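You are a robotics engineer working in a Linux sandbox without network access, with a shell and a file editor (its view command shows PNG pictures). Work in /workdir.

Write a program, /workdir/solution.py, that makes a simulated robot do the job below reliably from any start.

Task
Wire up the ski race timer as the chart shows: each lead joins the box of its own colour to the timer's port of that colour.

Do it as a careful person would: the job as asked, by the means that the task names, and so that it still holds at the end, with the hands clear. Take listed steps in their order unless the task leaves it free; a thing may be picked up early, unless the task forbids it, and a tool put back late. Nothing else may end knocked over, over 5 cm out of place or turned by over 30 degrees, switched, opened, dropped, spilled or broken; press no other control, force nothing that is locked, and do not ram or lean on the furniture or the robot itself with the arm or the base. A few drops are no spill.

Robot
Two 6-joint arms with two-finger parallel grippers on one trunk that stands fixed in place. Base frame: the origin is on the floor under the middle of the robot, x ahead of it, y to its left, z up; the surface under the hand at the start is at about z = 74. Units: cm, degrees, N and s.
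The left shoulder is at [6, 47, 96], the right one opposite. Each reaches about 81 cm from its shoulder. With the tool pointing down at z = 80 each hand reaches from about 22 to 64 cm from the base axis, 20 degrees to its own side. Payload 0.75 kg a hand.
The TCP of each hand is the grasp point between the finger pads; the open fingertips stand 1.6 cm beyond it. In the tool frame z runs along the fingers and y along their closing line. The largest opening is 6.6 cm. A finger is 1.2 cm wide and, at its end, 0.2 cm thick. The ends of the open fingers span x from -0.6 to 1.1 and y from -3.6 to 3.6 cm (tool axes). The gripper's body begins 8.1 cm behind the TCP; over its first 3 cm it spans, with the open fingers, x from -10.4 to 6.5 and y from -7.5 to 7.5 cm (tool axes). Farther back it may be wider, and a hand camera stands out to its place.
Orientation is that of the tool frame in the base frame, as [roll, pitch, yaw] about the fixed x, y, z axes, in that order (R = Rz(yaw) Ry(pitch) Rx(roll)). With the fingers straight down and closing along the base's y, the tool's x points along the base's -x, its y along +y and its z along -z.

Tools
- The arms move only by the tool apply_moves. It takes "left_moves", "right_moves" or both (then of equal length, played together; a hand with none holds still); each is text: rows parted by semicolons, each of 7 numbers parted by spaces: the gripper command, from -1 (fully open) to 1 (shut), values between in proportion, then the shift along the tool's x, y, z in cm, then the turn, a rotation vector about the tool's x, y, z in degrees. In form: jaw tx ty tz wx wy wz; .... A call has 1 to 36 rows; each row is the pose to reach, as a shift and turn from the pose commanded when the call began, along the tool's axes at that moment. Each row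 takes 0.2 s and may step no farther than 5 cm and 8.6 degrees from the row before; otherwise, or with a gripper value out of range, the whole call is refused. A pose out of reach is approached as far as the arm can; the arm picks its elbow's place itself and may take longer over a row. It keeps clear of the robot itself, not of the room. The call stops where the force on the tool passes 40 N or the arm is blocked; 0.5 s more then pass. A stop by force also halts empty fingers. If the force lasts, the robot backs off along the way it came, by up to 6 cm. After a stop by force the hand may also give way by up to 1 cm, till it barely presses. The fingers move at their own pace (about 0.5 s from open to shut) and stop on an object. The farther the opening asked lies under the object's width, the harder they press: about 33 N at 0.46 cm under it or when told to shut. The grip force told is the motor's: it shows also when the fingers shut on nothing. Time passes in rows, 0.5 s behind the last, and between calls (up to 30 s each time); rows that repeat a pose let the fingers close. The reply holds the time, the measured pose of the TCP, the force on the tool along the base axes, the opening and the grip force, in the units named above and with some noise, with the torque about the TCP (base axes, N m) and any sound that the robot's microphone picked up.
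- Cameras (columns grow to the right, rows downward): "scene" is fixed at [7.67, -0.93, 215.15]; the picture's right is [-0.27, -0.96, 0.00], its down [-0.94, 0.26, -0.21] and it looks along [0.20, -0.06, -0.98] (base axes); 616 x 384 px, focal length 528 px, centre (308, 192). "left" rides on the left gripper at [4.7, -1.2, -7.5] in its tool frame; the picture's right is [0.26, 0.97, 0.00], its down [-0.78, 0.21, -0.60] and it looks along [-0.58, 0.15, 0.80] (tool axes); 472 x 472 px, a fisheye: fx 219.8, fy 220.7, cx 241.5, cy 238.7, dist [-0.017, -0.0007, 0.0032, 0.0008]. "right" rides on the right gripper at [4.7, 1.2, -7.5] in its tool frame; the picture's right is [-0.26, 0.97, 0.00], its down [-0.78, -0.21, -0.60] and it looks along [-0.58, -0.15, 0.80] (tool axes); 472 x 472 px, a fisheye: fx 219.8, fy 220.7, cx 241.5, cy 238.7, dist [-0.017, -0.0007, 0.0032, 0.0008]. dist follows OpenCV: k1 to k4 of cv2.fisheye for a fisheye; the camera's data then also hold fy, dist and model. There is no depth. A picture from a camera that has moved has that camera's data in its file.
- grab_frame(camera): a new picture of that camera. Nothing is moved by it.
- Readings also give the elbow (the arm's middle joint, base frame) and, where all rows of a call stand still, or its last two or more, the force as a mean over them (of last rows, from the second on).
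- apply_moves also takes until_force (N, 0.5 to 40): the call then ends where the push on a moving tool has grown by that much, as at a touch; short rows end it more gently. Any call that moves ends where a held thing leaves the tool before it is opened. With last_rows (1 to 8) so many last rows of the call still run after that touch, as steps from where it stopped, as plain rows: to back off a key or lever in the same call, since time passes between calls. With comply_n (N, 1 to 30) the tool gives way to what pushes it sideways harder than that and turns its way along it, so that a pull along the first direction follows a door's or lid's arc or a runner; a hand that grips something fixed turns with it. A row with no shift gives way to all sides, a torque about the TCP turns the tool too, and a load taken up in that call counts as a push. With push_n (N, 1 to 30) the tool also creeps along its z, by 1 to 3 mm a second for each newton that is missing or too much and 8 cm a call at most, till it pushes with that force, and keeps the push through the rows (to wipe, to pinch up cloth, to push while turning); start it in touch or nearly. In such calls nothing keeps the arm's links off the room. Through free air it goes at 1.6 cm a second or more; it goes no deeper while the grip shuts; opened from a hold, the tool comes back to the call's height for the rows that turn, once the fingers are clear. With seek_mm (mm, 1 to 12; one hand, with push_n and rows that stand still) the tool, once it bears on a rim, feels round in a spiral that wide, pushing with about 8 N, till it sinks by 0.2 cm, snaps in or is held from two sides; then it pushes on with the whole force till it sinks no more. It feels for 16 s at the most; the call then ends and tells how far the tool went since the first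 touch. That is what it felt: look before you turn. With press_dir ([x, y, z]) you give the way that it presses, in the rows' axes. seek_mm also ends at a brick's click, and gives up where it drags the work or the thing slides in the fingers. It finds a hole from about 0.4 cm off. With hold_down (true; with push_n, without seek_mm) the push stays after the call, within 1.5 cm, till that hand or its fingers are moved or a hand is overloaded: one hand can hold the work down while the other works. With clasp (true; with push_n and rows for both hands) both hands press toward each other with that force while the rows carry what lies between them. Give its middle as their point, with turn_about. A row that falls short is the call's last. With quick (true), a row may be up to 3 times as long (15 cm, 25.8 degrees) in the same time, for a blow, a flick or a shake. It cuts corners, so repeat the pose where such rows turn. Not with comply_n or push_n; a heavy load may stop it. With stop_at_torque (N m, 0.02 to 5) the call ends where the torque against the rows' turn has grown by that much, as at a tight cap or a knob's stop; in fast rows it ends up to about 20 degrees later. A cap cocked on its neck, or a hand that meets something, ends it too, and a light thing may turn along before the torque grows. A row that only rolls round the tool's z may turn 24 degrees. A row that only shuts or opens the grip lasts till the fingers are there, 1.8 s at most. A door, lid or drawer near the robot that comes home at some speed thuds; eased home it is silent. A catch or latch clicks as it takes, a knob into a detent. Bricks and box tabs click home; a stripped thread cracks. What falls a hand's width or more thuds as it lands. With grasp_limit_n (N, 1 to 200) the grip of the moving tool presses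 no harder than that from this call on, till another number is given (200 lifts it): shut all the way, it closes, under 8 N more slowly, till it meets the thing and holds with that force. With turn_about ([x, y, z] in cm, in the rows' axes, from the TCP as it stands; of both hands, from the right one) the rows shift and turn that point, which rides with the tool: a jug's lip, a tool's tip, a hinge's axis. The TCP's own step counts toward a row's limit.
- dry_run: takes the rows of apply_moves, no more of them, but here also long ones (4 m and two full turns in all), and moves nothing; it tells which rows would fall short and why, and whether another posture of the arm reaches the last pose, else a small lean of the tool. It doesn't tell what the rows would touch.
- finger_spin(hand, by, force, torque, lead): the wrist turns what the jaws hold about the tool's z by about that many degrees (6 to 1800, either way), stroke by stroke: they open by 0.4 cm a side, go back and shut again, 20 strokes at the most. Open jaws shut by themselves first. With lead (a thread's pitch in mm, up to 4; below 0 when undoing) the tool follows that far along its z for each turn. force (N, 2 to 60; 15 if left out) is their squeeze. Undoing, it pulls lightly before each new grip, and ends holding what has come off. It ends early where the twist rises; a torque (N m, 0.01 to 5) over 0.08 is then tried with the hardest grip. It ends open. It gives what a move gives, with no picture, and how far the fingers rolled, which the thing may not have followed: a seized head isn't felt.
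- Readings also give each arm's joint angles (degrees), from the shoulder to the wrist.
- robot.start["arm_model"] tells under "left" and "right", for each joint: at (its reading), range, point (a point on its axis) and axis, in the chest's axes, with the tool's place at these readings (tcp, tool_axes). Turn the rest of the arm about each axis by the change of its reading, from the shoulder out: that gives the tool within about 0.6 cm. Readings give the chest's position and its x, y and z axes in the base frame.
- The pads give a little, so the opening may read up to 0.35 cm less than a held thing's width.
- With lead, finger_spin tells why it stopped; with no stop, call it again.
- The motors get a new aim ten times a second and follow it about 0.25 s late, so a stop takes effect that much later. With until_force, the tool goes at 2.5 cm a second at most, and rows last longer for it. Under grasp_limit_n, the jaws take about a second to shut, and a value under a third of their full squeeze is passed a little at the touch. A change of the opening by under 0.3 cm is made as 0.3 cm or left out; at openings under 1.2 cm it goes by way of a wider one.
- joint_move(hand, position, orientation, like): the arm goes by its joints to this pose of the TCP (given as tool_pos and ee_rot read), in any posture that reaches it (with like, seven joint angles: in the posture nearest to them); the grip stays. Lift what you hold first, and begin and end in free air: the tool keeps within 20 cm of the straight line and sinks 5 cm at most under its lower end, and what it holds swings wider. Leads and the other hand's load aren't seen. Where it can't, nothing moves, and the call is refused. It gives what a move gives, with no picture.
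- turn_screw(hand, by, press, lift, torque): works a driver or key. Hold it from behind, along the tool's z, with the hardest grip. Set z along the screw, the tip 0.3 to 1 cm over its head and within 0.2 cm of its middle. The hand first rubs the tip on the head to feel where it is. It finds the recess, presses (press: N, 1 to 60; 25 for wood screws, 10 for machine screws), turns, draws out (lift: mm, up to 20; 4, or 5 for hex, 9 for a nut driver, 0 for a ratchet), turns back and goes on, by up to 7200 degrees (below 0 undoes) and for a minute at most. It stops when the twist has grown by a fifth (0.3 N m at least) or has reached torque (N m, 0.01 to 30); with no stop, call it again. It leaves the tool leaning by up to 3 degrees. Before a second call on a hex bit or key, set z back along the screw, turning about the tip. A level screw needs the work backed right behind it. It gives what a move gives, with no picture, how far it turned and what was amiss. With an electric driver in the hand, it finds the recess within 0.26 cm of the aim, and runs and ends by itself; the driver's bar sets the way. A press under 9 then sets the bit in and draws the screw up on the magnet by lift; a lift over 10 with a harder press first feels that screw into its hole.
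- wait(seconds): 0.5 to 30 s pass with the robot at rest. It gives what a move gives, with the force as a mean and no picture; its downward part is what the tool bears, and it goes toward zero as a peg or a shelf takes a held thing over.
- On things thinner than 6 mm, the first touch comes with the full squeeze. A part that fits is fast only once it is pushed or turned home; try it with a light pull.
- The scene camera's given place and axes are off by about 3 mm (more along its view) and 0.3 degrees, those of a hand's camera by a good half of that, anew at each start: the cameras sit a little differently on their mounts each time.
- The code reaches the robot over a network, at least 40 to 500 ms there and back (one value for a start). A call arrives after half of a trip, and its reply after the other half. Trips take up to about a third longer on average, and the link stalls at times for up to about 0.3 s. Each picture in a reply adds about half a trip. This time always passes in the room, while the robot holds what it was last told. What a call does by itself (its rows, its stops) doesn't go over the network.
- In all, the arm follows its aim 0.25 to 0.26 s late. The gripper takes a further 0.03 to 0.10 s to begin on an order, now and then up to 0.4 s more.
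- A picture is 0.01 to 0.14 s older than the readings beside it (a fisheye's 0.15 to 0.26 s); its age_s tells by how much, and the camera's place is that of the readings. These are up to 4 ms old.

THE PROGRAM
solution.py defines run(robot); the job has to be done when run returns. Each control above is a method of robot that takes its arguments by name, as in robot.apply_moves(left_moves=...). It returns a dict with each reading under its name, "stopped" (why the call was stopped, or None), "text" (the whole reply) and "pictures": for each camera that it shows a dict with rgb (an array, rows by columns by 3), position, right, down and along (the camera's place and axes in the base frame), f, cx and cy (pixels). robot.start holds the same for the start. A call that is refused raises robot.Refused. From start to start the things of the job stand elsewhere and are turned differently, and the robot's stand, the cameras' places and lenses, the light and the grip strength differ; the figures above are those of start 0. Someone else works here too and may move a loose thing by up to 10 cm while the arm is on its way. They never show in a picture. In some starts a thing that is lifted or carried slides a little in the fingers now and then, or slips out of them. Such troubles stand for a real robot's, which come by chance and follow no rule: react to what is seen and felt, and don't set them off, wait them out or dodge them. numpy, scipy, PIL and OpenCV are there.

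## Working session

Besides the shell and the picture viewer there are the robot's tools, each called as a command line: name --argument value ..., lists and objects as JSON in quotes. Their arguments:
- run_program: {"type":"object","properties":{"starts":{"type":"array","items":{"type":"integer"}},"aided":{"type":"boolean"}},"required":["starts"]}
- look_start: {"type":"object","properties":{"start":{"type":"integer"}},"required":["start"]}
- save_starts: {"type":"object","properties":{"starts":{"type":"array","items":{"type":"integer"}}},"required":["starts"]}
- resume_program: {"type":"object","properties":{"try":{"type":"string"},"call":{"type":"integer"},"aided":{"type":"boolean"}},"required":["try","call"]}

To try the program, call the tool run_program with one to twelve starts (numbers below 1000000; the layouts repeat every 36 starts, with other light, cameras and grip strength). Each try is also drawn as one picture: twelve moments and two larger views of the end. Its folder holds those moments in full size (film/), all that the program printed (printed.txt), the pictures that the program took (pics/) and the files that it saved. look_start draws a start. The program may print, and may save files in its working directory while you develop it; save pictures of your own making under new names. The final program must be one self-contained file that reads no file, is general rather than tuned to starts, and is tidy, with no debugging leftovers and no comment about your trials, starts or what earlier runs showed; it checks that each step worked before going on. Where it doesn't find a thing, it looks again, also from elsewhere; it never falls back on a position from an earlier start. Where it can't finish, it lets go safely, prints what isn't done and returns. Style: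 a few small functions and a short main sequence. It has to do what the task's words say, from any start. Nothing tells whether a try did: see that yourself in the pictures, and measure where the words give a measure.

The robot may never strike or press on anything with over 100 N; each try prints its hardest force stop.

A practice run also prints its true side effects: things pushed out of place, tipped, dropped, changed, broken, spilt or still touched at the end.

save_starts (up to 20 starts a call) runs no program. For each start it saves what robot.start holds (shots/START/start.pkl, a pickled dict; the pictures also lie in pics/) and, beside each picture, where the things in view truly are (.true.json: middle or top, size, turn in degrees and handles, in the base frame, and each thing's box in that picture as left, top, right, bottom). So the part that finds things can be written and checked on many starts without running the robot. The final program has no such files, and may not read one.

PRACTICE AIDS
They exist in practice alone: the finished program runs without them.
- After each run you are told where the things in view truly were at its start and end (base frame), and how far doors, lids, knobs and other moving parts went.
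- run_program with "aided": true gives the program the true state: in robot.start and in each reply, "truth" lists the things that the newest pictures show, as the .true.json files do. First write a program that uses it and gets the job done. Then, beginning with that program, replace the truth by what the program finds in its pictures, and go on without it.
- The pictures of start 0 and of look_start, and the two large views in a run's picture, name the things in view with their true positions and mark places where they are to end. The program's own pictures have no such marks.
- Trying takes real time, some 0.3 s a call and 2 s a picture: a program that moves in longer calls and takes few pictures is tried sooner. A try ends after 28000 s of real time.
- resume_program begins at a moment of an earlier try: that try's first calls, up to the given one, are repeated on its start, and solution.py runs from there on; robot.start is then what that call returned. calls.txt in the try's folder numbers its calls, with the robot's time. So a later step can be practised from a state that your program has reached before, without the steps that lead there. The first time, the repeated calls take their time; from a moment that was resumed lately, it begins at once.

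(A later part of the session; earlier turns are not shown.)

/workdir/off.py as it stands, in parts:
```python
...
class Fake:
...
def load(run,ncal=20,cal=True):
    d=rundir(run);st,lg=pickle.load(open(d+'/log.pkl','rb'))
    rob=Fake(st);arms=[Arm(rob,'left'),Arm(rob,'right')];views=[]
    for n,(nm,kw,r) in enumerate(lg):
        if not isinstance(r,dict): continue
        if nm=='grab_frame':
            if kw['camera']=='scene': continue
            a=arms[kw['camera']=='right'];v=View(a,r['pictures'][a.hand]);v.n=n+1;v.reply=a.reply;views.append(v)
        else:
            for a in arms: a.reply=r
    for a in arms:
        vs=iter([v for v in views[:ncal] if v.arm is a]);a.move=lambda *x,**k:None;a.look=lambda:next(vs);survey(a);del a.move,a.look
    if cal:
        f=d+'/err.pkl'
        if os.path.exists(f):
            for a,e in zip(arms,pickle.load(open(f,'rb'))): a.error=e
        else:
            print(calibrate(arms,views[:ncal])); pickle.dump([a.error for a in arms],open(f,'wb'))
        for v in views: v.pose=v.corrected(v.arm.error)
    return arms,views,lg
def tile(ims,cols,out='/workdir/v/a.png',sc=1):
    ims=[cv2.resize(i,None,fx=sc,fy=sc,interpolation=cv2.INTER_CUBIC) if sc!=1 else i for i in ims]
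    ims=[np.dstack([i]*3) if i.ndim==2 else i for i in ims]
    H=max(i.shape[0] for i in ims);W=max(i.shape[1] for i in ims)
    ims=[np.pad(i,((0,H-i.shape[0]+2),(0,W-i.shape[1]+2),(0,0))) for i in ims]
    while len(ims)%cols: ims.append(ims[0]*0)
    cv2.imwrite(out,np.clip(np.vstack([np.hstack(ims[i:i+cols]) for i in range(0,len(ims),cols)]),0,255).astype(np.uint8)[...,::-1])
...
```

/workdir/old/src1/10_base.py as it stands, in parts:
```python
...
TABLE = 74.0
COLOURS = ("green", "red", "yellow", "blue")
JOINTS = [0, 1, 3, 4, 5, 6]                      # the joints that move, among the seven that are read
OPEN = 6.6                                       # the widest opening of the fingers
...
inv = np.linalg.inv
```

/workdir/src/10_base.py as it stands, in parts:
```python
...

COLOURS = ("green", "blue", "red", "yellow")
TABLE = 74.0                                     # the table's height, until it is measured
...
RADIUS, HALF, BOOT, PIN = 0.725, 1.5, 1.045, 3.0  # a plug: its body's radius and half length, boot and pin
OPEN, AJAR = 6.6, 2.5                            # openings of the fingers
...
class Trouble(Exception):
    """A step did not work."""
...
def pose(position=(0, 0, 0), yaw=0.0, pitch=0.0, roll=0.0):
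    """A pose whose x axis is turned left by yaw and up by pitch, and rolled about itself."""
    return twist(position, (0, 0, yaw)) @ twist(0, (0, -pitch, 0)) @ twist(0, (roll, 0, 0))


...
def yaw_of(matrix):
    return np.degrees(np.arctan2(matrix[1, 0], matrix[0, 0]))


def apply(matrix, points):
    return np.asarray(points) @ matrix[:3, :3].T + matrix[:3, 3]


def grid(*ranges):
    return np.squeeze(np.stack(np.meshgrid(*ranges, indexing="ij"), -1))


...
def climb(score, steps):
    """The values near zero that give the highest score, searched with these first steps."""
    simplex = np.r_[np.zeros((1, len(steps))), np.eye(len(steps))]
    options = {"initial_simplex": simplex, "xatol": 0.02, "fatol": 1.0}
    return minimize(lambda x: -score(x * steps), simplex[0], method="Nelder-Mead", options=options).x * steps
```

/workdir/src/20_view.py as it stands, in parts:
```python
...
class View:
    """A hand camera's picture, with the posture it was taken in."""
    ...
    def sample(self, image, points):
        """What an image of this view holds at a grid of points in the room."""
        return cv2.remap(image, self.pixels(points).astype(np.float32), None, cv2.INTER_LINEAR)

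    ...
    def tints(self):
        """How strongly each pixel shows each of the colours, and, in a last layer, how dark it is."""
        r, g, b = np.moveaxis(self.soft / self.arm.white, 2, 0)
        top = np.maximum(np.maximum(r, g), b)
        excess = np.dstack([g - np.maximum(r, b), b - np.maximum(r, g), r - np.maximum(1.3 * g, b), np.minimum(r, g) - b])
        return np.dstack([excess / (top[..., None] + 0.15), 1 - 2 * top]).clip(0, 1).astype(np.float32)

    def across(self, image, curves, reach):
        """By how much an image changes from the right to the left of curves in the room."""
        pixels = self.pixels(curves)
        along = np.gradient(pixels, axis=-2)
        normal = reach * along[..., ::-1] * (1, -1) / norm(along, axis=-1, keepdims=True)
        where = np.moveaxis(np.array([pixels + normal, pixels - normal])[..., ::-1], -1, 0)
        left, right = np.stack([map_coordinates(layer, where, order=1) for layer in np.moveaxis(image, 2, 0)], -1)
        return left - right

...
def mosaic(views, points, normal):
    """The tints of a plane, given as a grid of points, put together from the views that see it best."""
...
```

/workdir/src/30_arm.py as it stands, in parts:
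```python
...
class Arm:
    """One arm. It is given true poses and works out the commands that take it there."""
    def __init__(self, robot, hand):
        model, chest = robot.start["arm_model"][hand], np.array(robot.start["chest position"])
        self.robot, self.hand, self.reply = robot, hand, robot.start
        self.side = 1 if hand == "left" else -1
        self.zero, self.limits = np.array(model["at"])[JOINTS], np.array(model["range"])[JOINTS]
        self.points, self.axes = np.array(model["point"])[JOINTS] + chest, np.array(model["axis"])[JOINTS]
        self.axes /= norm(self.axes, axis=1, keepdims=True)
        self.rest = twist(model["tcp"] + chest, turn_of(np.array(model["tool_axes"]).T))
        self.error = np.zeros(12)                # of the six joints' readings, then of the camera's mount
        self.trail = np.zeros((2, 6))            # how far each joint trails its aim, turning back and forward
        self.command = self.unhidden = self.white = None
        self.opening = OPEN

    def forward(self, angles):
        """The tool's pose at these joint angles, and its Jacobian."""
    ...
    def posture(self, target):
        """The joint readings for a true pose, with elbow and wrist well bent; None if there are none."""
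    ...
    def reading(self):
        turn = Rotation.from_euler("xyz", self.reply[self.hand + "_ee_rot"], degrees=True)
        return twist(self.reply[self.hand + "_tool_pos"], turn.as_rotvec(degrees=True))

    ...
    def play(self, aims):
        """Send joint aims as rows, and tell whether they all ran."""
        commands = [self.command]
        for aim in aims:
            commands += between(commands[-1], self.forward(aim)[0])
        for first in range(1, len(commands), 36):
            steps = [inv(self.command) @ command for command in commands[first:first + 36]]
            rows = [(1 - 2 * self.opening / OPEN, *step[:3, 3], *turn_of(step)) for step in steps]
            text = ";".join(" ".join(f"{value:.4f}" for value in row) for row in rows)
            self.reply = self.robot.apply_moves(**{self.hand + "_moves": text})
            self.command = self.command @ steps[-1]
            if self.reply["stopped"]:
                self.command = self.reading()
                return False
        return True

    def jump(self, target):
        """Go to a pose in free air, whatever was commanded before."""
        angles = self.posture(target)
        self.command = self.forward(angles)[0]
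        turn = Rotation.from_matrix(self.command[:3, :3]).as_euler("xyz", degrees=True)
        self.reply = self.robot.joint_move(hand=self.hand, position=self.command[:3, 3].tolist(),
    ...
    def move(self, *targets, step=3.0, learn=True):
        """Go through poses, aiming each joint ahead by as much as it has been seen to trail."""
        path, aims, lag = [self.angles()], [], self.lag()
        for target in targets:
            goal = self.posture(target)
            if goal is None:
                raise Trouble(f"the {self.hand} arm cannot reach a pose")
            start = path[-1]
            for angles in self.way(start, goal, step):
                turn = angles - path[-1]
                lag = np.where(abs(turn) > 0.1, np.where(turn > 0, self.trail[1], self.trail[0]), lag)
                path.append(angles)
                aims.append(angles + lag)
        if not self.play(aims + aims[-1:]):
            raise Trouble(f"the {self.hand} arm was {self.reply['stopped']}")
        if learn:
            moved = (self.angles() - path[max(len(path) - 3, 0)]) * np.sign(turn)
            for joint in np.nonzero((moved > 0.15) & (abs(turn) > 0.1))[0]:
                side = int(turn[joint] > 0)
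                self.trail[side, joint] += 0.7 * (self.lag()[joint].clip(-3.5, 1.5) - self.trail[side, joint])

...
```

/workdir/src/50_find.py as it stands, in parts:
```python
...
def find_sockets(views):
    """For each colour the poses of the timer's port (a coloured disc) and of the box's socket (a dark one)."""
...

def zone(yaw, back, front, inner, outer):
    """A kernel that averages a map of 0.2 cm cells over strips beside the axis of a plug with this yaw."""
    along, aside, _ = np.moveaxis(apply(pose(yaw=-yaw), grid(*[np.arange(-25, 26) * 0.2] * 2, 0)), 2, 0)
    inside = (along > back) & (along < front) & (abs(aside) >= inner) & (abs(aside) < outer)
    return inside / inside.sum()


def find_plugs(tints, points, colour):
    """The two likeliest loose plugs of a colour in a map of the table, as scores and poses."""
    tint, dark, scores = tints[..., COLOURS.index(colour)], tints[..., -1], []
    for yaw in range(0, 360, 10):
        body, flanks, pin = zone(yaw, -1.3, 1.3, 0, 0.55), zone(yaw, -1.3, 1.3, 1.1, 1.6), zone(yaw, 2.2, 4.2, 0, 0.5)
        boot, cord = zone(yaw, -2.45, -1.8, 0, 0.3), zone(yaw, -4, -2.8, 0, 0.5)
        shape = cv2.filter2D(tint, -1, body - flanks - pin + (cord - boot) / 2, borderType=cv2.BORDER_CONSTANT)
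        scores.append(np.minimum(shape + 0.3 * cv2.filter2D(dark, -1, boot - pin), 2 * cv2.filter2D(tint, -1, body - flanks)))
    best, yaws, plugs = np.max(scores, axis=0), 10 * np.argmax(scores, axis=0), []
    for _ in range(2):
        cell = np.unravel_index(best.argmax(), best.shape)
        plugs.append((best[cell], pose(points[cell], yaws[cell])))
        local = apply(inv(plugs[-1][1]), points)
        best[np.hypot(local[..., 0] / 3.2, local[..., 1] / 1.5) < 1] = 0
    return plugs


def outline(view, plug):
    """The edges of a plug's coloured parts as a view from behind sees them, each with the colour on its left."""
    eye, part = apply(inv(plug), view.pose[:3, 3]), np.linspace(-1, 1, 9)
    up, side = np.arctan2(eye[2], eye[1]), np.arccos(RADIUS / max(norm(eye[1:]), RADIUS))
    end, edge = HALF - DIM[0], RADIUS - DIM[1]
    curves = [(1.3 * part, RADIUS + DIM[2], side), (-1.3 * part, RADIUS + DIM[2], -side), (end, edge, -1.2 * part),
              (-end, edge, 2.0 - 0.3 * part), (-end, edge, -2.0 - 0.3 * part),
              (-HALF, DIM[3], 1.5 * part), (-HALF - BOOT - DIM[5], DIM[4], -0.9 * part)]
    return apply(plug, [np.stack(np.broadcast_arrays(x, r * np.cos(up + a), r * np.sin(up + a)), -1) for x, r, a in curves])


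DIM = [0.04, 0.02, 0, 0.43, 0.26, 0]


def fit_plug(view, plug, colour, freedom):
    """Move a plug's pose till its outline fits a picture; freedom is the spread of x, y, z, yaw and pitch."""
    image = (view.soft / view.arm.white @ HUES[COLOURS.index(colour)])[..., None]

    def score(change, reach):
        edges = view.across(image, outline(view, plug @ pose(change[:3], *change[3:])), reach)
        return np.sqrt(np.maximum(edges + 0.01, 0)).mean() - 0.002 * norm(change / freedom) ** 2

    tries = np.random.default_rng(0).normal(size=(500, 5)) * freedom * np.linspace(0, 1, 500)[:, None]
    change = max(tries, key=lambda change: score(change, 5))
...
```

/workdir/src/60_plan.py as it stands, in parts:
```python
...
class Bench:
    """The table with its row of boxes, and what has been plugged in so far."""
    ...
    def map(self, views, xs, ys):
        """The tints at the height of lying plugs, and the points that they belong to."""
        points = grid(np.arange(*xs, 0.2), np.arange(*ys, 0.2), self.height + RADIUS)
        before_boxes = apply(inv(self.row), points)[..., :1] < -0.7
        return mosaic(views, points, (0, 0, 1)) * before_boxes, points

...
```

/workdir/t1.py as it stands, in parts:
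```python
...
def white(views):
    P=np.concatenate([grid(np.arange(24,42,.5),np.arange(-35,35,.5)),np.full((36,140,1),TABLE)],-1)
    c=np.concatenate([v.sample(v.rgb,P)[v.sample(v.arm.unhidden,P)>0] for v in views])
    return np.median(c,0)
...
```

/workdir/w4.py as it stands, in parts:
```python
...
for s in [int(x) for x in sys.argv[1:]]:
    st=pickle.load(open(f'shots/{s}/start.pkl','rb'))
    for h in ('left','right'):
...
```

```bash
cd /workdir && cat > w6.py <<'E'
from off import *
import json
res={c:[] for c in COLOURS};wood=[];whites=[]
for s in range(36):
    st=pickle.load(open(f'shots/{s}/start.pkl','rb'));rob=Fake(st)
    for h in('left','right'):
        a=Arm(rob,h);v=View(a,st['pictures'][h]);tr=json.load(open(f'shots/{s}/pics/000_{h}.true.json'))['things']
        t=v.sample(v.rgb,grid(np.arange(24,42,.5),np.arange(-35,35,.5),74.)).reshape(-1,3);t=t[t.max(1)>90];a.white=np.median(t,0);whites.append(a.white)
        f=v.sample(v.soft,grid(np.arange(12,19,.5),np.arange(-45,45,.5),74.)).reshape(-1,3)/a.white;f=f[(f[:,0]>1.25*f[:,2])&(f[:,0]>.2)]
        if len(f)>50: wood.append([*np.median(f,0),*np.percentile(f,95,axis=0)])
        for th in tr:
            if 'jack' in th['name']:
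                c=th['name'].split()[0];p=np.array(th['centre'])
                if norm(p-v.pose[:3,3])>45: continue
                pts=p+grid(np.arange(-4,4,.15),np.arange(-4,4,.15),0);ti=v.sample(v.tints,pts)[...,COLOURS.index(c)].ravel();col=v.sample(v.soft,pts).reshape(-1,3)/a.white
                k=np.argsort(-ti)[:100]
                if ti[k].mean()>.12: res[c].append([ti[k].mean(),*col[k].mean(0)])
for c in COLOURS: print(c,len(res[c]),'\n',np.percentile(res[c],[3,20,50,80,97],axis=0))
print('wood\n',np.percentile(wood,[3,20,50,80,97],axis=0));print(np.percentile(whites,[0,20,50,80,100],axis=0))
E
python3 w6.py
```

```text
green 83 
 [[0.17 0.28 0.53 0.39]
 [0.2  0.31 0.62 0.44]
 [0.21 0.34 0.66 0.49]
 [0.23 0.37 0.69 0.52]
 [0.24 0.42 0.75 0.57]]
blue 98 
 [[0.32 0.3  0.5  0.86]
 [0.36 0.32 0.53 0.96]
 [0.38 0.36 0.57 1.  ]
 [0.39 0.38 0.59 1.04]
 [0.41 0.42 0.62 1.07]]
red 79 
 [[0.33 0.78 0.28 0.25]
 [0.38 0.83 0.31 0.3 ]
 [0.41 0.88 0.34 0.34]
 [0.45 0.91 0.38 0.39]
 [0.48 0.94 0.44 0.45]]
yellow 106 
 [[0.31 0.98 0.92 0.41]
 [0.38 1.06 0.97 0.44]
 [0.41 1.13 1.01 0.49]
 [0.42 1.17 1.04 0.54]
 [0.44 1.21 1.08 0.62]]
wood
 [[0.27 0.21 0.16 0.38 0.29 0.25]
 [0.35 0.25 0.19 0.51 0.42 0.36]
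 [0.42 0.31 0.25 0.6  0.5  0.44]
 [0.55 0.44 0.39 0.71 0.59 0.49]
 [0.62 0.51 0.45 0.76 0.63 0.54]]
[[148.  151.  135. ]
 [190.  178.  153. ]
 [206.5 194.  168.5]
 [230.  218.4 192.6]
 [255.  255.  234. ]]
```

```bash
cd /workdir && tail -1 runs/019_start2/dbg.txt; python3 - <<'E'
import pickle,collections
st,lg=pickle.load(open('/workdir/runs/019_start2/log.pkl','rb'))
print(collections.Counter(n for n,_,_ in lg))
print(collections.Counter(tuple(r.get('pictures',{}).keys()) for n,_,r in lg if isinstance(r,dict)))
E
du -sh runs/019_start2; df -h /workdir | tail -1
```

```text
real time 2991 calls 929
Counter({'apply_moves': 773, 'grab_frame': 154, 'joint_move': 2})
Counter({(): 775, ('left',): 89, ('right',): 65})
152M	runs/019_start2
/dev/vda        252G  2.3G   79G   3% /
```

```bash
cd /workdir && cp -r src old/src2 && python3 - <<'E'
import re
def sub(f,a,b):
    s=open(f).read(); assert s.count(a)==1,(f,a,s.count(a)); open(f,'w').write(s.replace(a,b))
sub('src/10_base.py','COLOURS = ("green", "blue", "red", "yellow")','''COLOURS = ("green", "red", "yellow", "blue")
HUES = np.array([(-0.7, 1, -0.3), (1, -0.6, -0.4), (0.6, 0.4, -1), (-0.7, -0.3, 1)]) * [[1.6], [0.85], [0.75], [0.8]]''')
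sub('src/20_view.py','''        excess = np.dstack([g - np.maximum(r, b), b - np.maximum(r, g), r - np.maximum(1.3 * g, b), np.minimum(r, g) - b])
        return np.dstack([excess / (top[..., None] + 0.15), 1 - 2 * top]).clip(0, 1).astype(np.float32)''',
'''        excess = np.dstack([4.5 * (g - np.maximum(r, b)), 2.4 * (r - np.maximum(1.3 * g, b)),
                            3.0 * (np.minimum(r, g) - 1.2 * b), 2.6 * (b - np.maximum(r, g))])
        return np.dstack([excess / (top[..., None] + 0.15), 1.3 - 2 * top]).clip(0, 1).astype(np.float32)''')
sub('src/30_arm.py','''        self.command = self.unhidden = self.white = None
        self.opening = OPEN
''','''        self.command = self.unhidden = self.white = None
        self.opening, self.astray = OPEN, True   # astray: the commanded pose is known only roughly
''')
sub('src/30_arm.py','''            if self.reply["stopped"]:
                self.command = self.reading()
                return False
        return True

    def jump(self, target):
        """Go to a pose in free air, whatever was commanded before."""
        angles = self.posture(target)
        self.command = self.forward(angles)[0]
''','''            if self.reply["stopped"] or "out of reach" in self.reply["text"]:
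                self.command, self.astray = self.forward(self.angles() + self.trail.mean(0))[0], True
                return False
        return True

    def jump(self, target):
        """Go to a pose in free air, whatever was commanded before."""
        angles = self.posture(target)
        self.command, self.astray = self.forward(angles)[0], False
''')
sub('src/30_arm.py','''            raise Trouble(f"the {self.hand} arm was {self.reply['stopped']}")
        if learn:''','''            raise Trouble(f"the {self.hand} arm did not get to its goal")
        if learn and not self.astray:''')
s=open('src/50_find.py').read()
i=s.index('def find_plugs');
s=s[:i]+'''def find_plugs(tints, points, colour):
    """The likeliest plugs of a colour in a map of the table, as scores from 0 to 1 and poses."""
    tint, dark, scores = tints[..., COLOURS.index(colour)], tints[..., -1], []
    for yaw in range(0, 360, 10):
        body, flanks, pin = zone(yaw, -1.3, 1.3, 0, 0.55), zone(yaw, -1.3, 1.3, 1.1, 1.6), zone(yaw, 2.2, 4.2, 0, 0.5)
        boot, cord = zone(yaw, -2.45, -1.8, 0, 0.3), zone(yaw, -4, -2.8, 0, 0.5)
        solid, ends, black = (cv2.filter2D(image, -1, kernel, borderType=cv2.BORDER_CONSTANT) for image, kernel in
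                              ((tint, body - flanks), (tint, (cord - boot) / 2 - pin), (dark, boot - pin)))
        scores.append(solid * (0.7 + 0.3 * black) + 0.6 * ends * solid.clip(0))
    best, yaws, plugs = np.max(scores, axis=0), 10 * np.argmax(scores, axis=0), []
    for _ in range(4):
        cell = np.unravel_index(best.argmax(), best.shape)
        plugs.append((best[cell], pose(points[cell], yaws[cell])))
        local = apply(inv(plugs[-1][1]), points)
        best[np.hypot(local[..., 0] / 3.2, local[..., 1] / 1.4) < 1] = 0
    return plugs


def outline(view, plug):
    """The edges of a plug's coloured parts as a view from behind sees them, each with the colour on its left."""
    eye, part = apply(inv(plug), view.pose[:3, 3]), np.linspace(-1, 1, 9)
    up, side = np.arctan2(eye[2], eye[1]), np.arccos(RADIUS / max(norm(eye[1:]), RADIUS))
    end, edge = HALF - 0.04, RADIUS - 0.02
    curves = [(1.3 * part, RADIUS, side), (-1.3 * part, RADIUS, -side), (end, edge, -1.2 * part),
              (-end, edge, 2.0 - 0.3 * part), (-end, edge, -2.0 - 0.3 * part),
              (-HALF, 0.43, 1.5 * part), (-HALF - BOOT, 0.26, -0.9 * part)]
    return apply(plug, [np.stack(np.broadcast_arrays(x, r * np.cos(up + a), r * np.sin(up + a)), -1) for x, r, a in curves])


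def fit_plug(view, plug, colour, freedom):
    """Move a plug's pose till its outline fits a picture; freedom is the spread of x, y, z, yaw and pitch."""
    image = (view.soft / view.arm.white @ HUES[COLOURS.index(colour)])[..., None]

    def score(change, reach):
        edges = view.across(image, outline(view, plug @ pose(change[:3], *change[3:])), reach)
        return np.sqrt(np.maximum(edges + 0.01, 0)).mean() - 0.002 * norm(change / freedom) ** 2

    tries = np.random.default_rng(0).normal(size=(500, 5)) * freedom * np.linspace(0, 1, 500)[:, None]
    change = max(tries, key=lambda change: score(change, 5))
    for reach in (4, 2, 1):
        change = change + climb(lambda step: score(change + step, reach), reach * np.array([0.04, 0.03, 0.03, 0.6, 0.8]))
    return plug @ pose(change[:3], *change[3:]), score(change, 2)
'''
open('src/50_find.py','w').write(s)
E
cat > w7.py <<'E'
from off import *
arms,views,lg=load(sys.argv[1])
t=time.time();bench=Bench(find_sockets(views[:20]));print(time.time()-t,{k:s[:3,3].round(2).tolist() for k,s in bench.sockets.items()})
for n in [int(x) for x in sys.argv[2:]]:
    vs=[v for v in views if v.n<=n][-2:]
    tab=bench.map(vs,(19,bench.front+2),(-55,55))
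    print(n)
    for c in COLOURS: print('  ',c,[(round(float(s),2),*p[:2,3].round(1).tolist(),round(yaw_of(p))) for s,p in find_plugs(*tab,c)])
E
python3 w7.py 019 48 85 103 202 713 777 923
```

```text
3.461935520172119 {('green', 'port'): [49.05, 8.05, 78.83], ('green', 'box'): [48.71, 36.27, 78.86], ('red', 'port'): [49.08, 2.86, 78.84], ('red', 'box'): [49.33, -20.71, 78.85], ('yellow', 'port'): [49.12, -2.33, 78.86], ('yellow', 'box'): [48.97, 21.76, 78.82], ('blue', 'port'): [49.18, -7.52, 78.85], ('blue', 'box'): [49.46, -36.69, 78.81]}
48
   green [(0.69, 37.4, -11.0, 110), (0.67, 42.0, -9.6, 110), (0.22, 39.0, -30.8, -80), (0.21, 37.8, -27.0, -90)]
   red [(0.78, 36.2, 2.4, -90), (0.77, 41.0, 2.8, -90), (0.21, 20.0, 40.4, -90), (0.18, 19.8, 43.6, 110)]
   yellow [(0.83, 38.6, -20.6, 90), (0.74, 43.4, -20.4, 90), (0.37, 20.0, 50.0, 100), (0.31, 19.8, 47.0, 100)]
   blue [(0.76, 26.2, 9.2, -100), (0.69, 30.8, 8.4, -100), (0.33, 26.8, 13.2, 90), (0.3, 31.4, 12.4, 90)]
85
   green [(0.83, 40.0, -0.2, -160), (0.74, 46.8, -9.0, 60), (0.24, 30.8, -5.0, -160), (0.23, 44.6, -12.6, -120)]
   red [(0.56, 42.4, 3.0, 90), (0.53, 40.2, 3.8, 130), (0.21, 20.0, 40.6, -90), (0.18, 19.8, 44.6, 100)]
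   yellow [(0.81, 39.6, -16.2, 10), (0.65, 20.6, -10.6, 100), (0.36, 20.0, 50.4, 100), (0.32, 19.6, 44.0, 110)]
   blue [(0.78, 26.2, 9.2, -100), (0.7, 30.8, 8.4, -100), (0.34, 26.8, 13.2, 90), (0.31, 31.4, 12.4, 90)]
103
   green [(0.64, 40.8, -5.6, -80), (0.61, 39.4, -0.2, 160), (0.32, 34.4, -1.4, -90), (0.29, 39.8, -1.8, 100)]
   red [(0.62, 40.0, 3.6, -70), (0.61, 42.6, 3.0, -80), (0.21, 20.0, 40.6, -90), (0.19, 19.8, 44.6, 100)]
   yellow [(0.79, 35.2, 3.6, 70), (0.71, 20.4, -7.2, 110), (0.36, 19.8, 46.2, 100), (0.35, 20.2, 50.0, 90)]
   blue [(0.75, 26.2, 9.2, -100), (0.67, 30.8, 8.4, -100), (0.33, 26.8, 13.4, 90), (0.29, 31.4, 12.4, 90)]
202
   green [(0.73, 38.4, 1.2, 150), (0.73, 45.4, -9.6, -40), (0.35, 37.0, -4.2, 0), (0.3, 40.0, -5.4, -20)]
   red [(0.77, 40.4, 3.8, -60), (0.76, 44.2, 3.4, -80), (0.19, 20.2, 41.2, 100), (0.16, 39.8, 2.2, 50)]
   yellow [(0.77, 31.6, 1.6, 80), (0.42, 21.0, -10.2, 100), (0.4, 20.2, 41.2, 100), (0.3, 48.0, -0.8, 90)]
   blue [(0.76, 26.2, 9.2, -100), (0.72, 30.8, 8.4, -100), (0.33, 26.8, 13.4, 90), (0.32, 31.4, 12.6, 90)]
713
   green [(0.87, 37.6, 33.2, 60), (0.42, 21.4, 12.8, -80), (0.36, 35.4, 29.4, -120), (0.32, 47.8, 7.0, -90)]
   red [(0.8, 44.4, 1.8, -100), (0.25, 48.0, 1.6, -90), (0.18, 20.4, 40.8, 100), (0.18, 47.8, 5.0, 90)]
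   yellow [(0.84, 32.4, 11.6, 90), (0.43, 21.6, -9.2, 80), (0.37, 20.4, 41.2, 100), (0.31, 20.4, 35.8, 70)]
   blue [(0.6, 27.8, 16.4, -100), (0.52, 29.4, 22.8, 60), (0.51, 27.2, 19.0, -120), (0.4, 31.8, 28.8, 40)]
777
   green [(0.89, 37.6, 33.0, 60), (0.45, 21.4, 12.8, -80), (0.35, 35.6, 29.4, -120), (0.31, 47.8, 7.0, -90)]
   red [(0.78, 44.4, 1.8, -100), (0.25, 48.0, 1.6, -90), (0.22, 19.8, 44.0, 100), (0.21, 20.0, 40.6, -90)]
   yellow [(0.84, 32.4, 11.6, 90), (0.49, 21.6, -9.4, -80), (0.4, 20.0, 45.2, 100), (0.34, 20.2, 48.2, 90)]
   blue [(0.59, 28.0, 16.6, -100), (0.51, 29.4, 22.6, 60), (0.51, 27.2, 18.8, -120), (0.39, 31.2, 27.8, -120)]
923
   green [(0.25, 41.6, 1.6, -120), (0.25, 43.6, 4.6, 60), (0.23, 43.0, -7.0, 150), (0.22, 37.4, -11.6, 110)]
   red [(0.72, 44.4, 1.6, -90), (0.15, 45.8, 2.6, -160), (0.14, 45.6, -0.2, 150), (0.1, 43.2, -0.2, 30)]
   yellow [(0.21, 20.2, 19.6, 70), (0.15, 20.0, 15.6, -90), (0.13, 44.4, -0.4, -130), (0.13, 19.4, 12.6, -90)]
   blue [(0.61, 48.2, -38.0, 0), (0.45, 44.6, -24.6, 180), (0.33, 47.2, -26.8, -40), (0.32, 41.8, -26.2, -160)]
```

```bash
cd /workdir && cat > w8.py <<'E'
from off import *
arms,views,lg=load(sys.argv[1])
ims=[]
for spec in sys.argv[2:]:
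    n,x,y=[int(t) for t in spec.split(',')]
    vs=[v for v in views if v.n<=n][-2:]
    pts=grid(np.arange(x-10,x+10,.2),np.arange(y-12,y+12,.2),75.05);t=mosaic(vs,pts,(0,0,1))[::-1,::-1]
    v=min(vs,key=lambda v:norm(v.pose[:3,3]-(x,y,75)))
    col=np.clip(t[...,:4]@np.array([[0,255,0],[255,0,0],[255,255,0],[60,60,255]]),0,255)
    ims+=[v.sample(v.rgb,pts)[::-1,::-1],col,t[...,4]*255]
tile([i.astype(np.float32) for i in ims],3,sc=4)
E
python3 w8.py 019 85,40,0 103,27,-5 713,29,19
```

```text
(no output)
```

View /workdir/v/a.png

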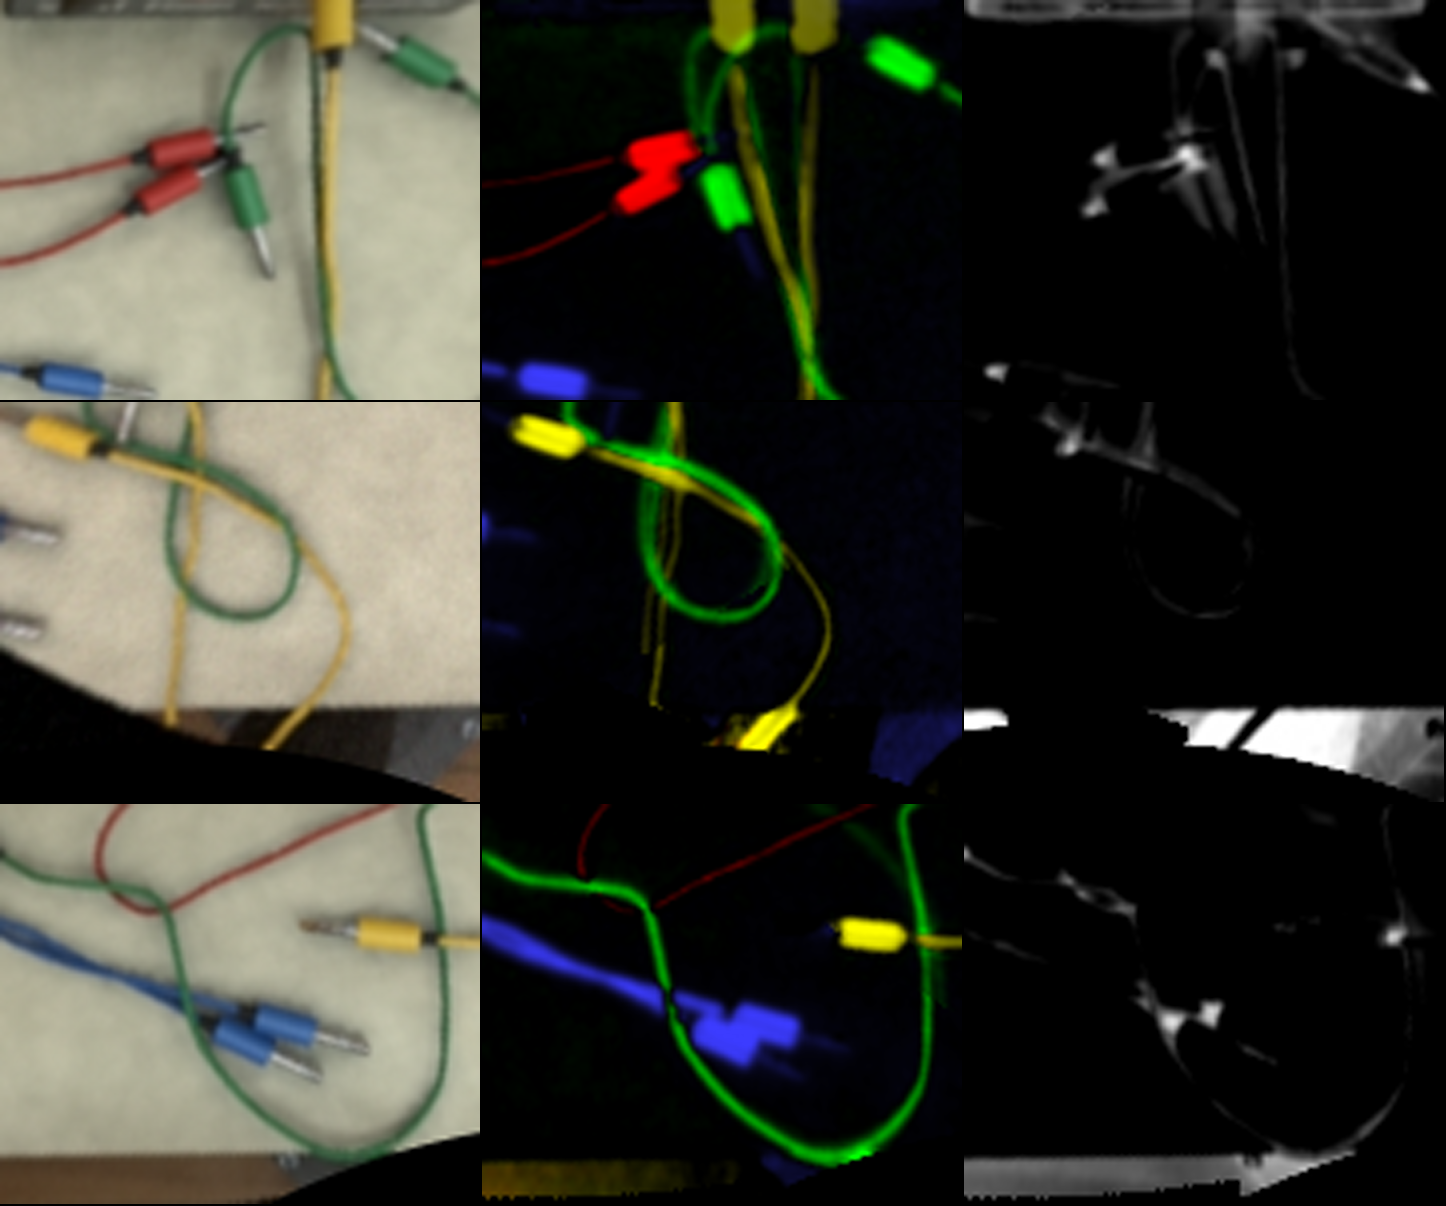

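```bash
cd /workdir && python3 - <<'E'
def sub(f,a,b):
    s=open(f).read(); assert s.count(a)==1,(f,a,s.count(a)); open(f,'w').write(s.replace(a,b))
s=open('src/20_view.py').read()
i=s.index('        r, g, b = np.moveaxis');j=s.index('    def across')
s=s[:i]+'''        light = cv2.medianBlur(self.rgb, 71)[..., 1:2] / self.arm.white[1]
        r, g, b = np.moveaxis(self.soft / self.arm.white / light.clip(0.7, 1.1), 2, 0)
        return np.dstack([5.5 * (g - np.maximum(r, b)), 2 * (r - np.maximum(g, b)) - 0.1, 2.3 * (np.minimum(r, g) - 1.15 * b),
                          2.2 * (b - np.maximum(r, g)), 1.5 - 2.2 * np.max([r, g, b], axis=0)]).clip(0, 1).astype(np.float32)

'''+s[j:]
open('src/20_view.py','w').write(s)
s=open('src/50_find.py').read()
i=s.index('def zone');j=s.index('    best, yaws, plugs')
s=s[:i]+'''def patch(layer, yaw, back, front, right, left):
    """For each 0.2 cm cell of a map, the mean over a rectangle given in the axes of a plug lying there."""
    along, aside, _ = np.moveaxis(apply(pose(yaw=-yaw), grid(*[np.arange(-25, 26) * 0.2] * 2, 0)), 2, 0)
    inside = (along > back) & (along < front) & (aside > right) & (aside < left)
    return cv2.filter2D(layer, -1, inside / inside.sum(), borderType=cv2.BORDER_CONSTANT)


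def find_plugs(tints, points, colour):
    """The likeliest plugs of a colour in a map of the table, as scores from 0 to 1 and poses."""
    tint, dark, scores = tints[..., COLOURS.index(colour)], tints[..., -1], []
    for yaw in range(0, 360, 10):
        body = np.minimum(patch(tint, yaw, -1.3, 1.3, 0.1, 0.65), patch(tint, yaw, -1.3, 1.3, -0.65, -0.1))
        flank = np.minimum(patch(tint, yaw, -1.3, 1.3, 0.95, 1.5), patch(tint, yaw, -1.3, 1.3, -1.5, -0.95))
        boot, cord = patch(dark - tint / 2, yaw, -2.4, -1.65, -0.35, 0.35), patch(tint, yaw, -4.2, -2.8, -0.4, 0.4)
        pin = patch(dark / 2 + tint, yaw, 1.8, 4, -0.4, 0.4)
        scores.append((body - flank).clip(0) * (0.8 + 0.5 * (boot + cord - pin)))
'''+s[j:]
open('src/50_find.py','w').write(s)
E
time python3 w7.py 019 48 85 103 202 713 777 923
```

```text
3.752272129058838 {('green', 'port'): [49.05, 8.05, 78.83], ('green', 'box'): [48.71, 36.27, 78.86], ('red', 'port'): [49.08, 2.86, 78.84], ('red', 'box'): [49.33, -20.71, 78.85], ('yellow', 'port'): [49.12, -2.33, 78.86], ('yellow', 'box'): [48.97, 21.76, 78.82], ('blue', 'port'): [49.18, -7.52, 78.85], ('blue', 'box'): [49.46, -36.69, 78.81]}
48
   green [(0.91, 37.4, -11.0, 110), (0.9, 42.0, -9.6, 110), (0.22, 38.6, -10.2, -170), (0.21, 38.4, -14.8, -80)]
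   red [(0.88, 36.2, 2.6, -90), (0.88, 41.0, 2.8, -90), (0.3, 19.6, 35.4, 100), (0.27, 19.6, 47.2, 100)]
   yellow [(1.02, 38.6, -20.6, 90), (0.81, 43.2, -20.6, 90), (0.34, 19.6, 46.4, 100), (0.34, 19.6, 37.4, -100)]
   blue [(0.88, 26.2, 9.2, -100), (0.83, 30.8, 8.4, -100), (0.26, 31.6, 12.4, 80), (0.24, 27.0, 13.6, 80)]
85
   green [(1.03, 40.0, -0.2, -160), (0.95, 46.6, -9.2, 60), (0.33, 44.2, 1.0, 10), (0.24, 31.0, -4.8, 50)]
   red [(1.0, 42.4, 3.0, -80), (0.85, 40.4, 3.6, -60), (0.31, 19.6, 35.8, 100), (0.28, 19.6, 39.0, -90)]
   yellow [(1.01, 39.6, -16.2, 10), (0.54, 20.8, -10.6, -90), (0.34, 19.6, 38.0, -100), (0.34, 19.6, 47.0, 100)]
   blue [(0.89, 26.2, 9.2, -100), (0.81, 30.8, 8.4, -100), (0.29, 31.6, 12.6, 80), (0.25, 26.8, 12.8, 80)]
103
   green [(0.89, 40.6, -5.6, -80), (0.85, 39.4, -0.2, 160), (0.38, 40.0, -2.0, 100), (0.38, 38.0, 1.6, 130)]
   red [(0.93, 40.2, 3.4, -70), (0.91, 42.4, 3.0, -80), (0.31, 19.6, 35.6, 100), (0.29, 19.6, 45.4, 100)]
   yellow [(1.04, 35.2, 3.6, 70), (0.62, 20.8, -7.6, -70), (0.36, 19.6, 45.4, 100), (0.34, 19.6, 35.6, -90)]
   blue [(0.9, 26.2, 9.2, -100), (0.81, 30.8, 8.4, -100), (0.25, 31.6, 12.4, 80), (0.25, 27.0, 13.6, 80)]
202
   green [(0.98, 38.2, 1.2, 150), (0.97, 45.2, -9.6, -50), (0.37, 36.8, -4.2, 160), (0.36, 42.4, -6.8, 130)]
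   red [(0.93, 40.4, 3.8, -60), (0.91, 44.0, 3.4, -80), (0.29, 20.0, 36.2, 80), (0.24, 19.6, 32.0, -100)]
   yellow [(0.91, 31.6, 1.6, 80), (0.35, 21.2, -10.4, 70), (0.32, 20.0, 37.8, -90), (0.27, 48.0, -0.8, 90)]
   blue [(0.9, 26.2, 9.2, -100), (0.85, 30.8, 8.4, -100), (0.28, 31.6, 12.6, 80), (0.23, 26.8, 13.0, 80)]
713
   green [(1.1, 37.6, 33.0, 60), (0.4, 21.4, 13.2, -110), (0.38, 35.6, 29.6, -120), (0.35, 22.6, 16.6, 30)]
   red [(0.9, 44.4, 1.8, -100), (0.3, 47.8, 1.4, -20), (0.28, 20.2, 35.6, 100), (0.23, 20.0, 31.8, -100)]
   yellow [(0.99, 32.4, 11.4, 90), (0.32, 21.8, -9.4, 70), (0.3, 20.2, 35.6, 100), (0.25, 48.0, -0.8, 90)]
   blue [(1.0, 27.0, 18.8, -120), (1.0, 27.8, 16.6, -110), (0.44, 29.2, 22.6, 60), (0.34, 31.4, 28.0, -120)]
777
   green [(1.13, 37.6, 33.0, 60), (0.51, 22.2, 11.2, -30), (0.5, 21.4, 13.4, 60), (0.36, 35.6, 29.6, -120)]
   red [(0.9, 44.4, 1.8, -100), (0.31, 19.6, 35.6, 100), (0.3, 19.6, 42.4, 100), (0.29, 47.8, 1.4, -20)]
   yellow [(1.01, 32.4, 11.4, 90), (0.41, 21.8, -9.4, -70), (0.35, 19.6, 42.4, 100), (0.33, 19.6, 35.6, -90)]
   blue [(1.03, 27.8, 16.6, -110), (0.98, 27.0, 18.8, -120), (0.44, 29.4, 22.8, 60), (0.34, 31.4, 27.8, -120)]
923
   green [(0.35, 41.8, 1.8, -120), (0.34, 43.4, 4.6, 60), (0.33, 42.8, -7.0, 150), (0.29, 46.4, -9.0, -30)]
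   red [(0.72, 44.6, 1.4, -90), (0.22, 19.8, 10.8, -90), (0.21, 19.6, 2.4, 100), (0.21, 45.8, -0.4, 170)]
   yellow [(0.14, 44.6, -0.2, -130), (0.14, 19.8, -11.2, 90), (0.13, 19.6, 2.6, 100), (0.11, 30.6, -17.0, 60)]
   blue [(0.72, 48.0, -38.0, 0), (0.41, 45.4, -24.8, -20), (0.41, 48.2, -39.4, 90), (0.37, 47.4, -27.0, -40)]
real	0m41.074s
user	0m40.648s
sys	0m0.520s
```

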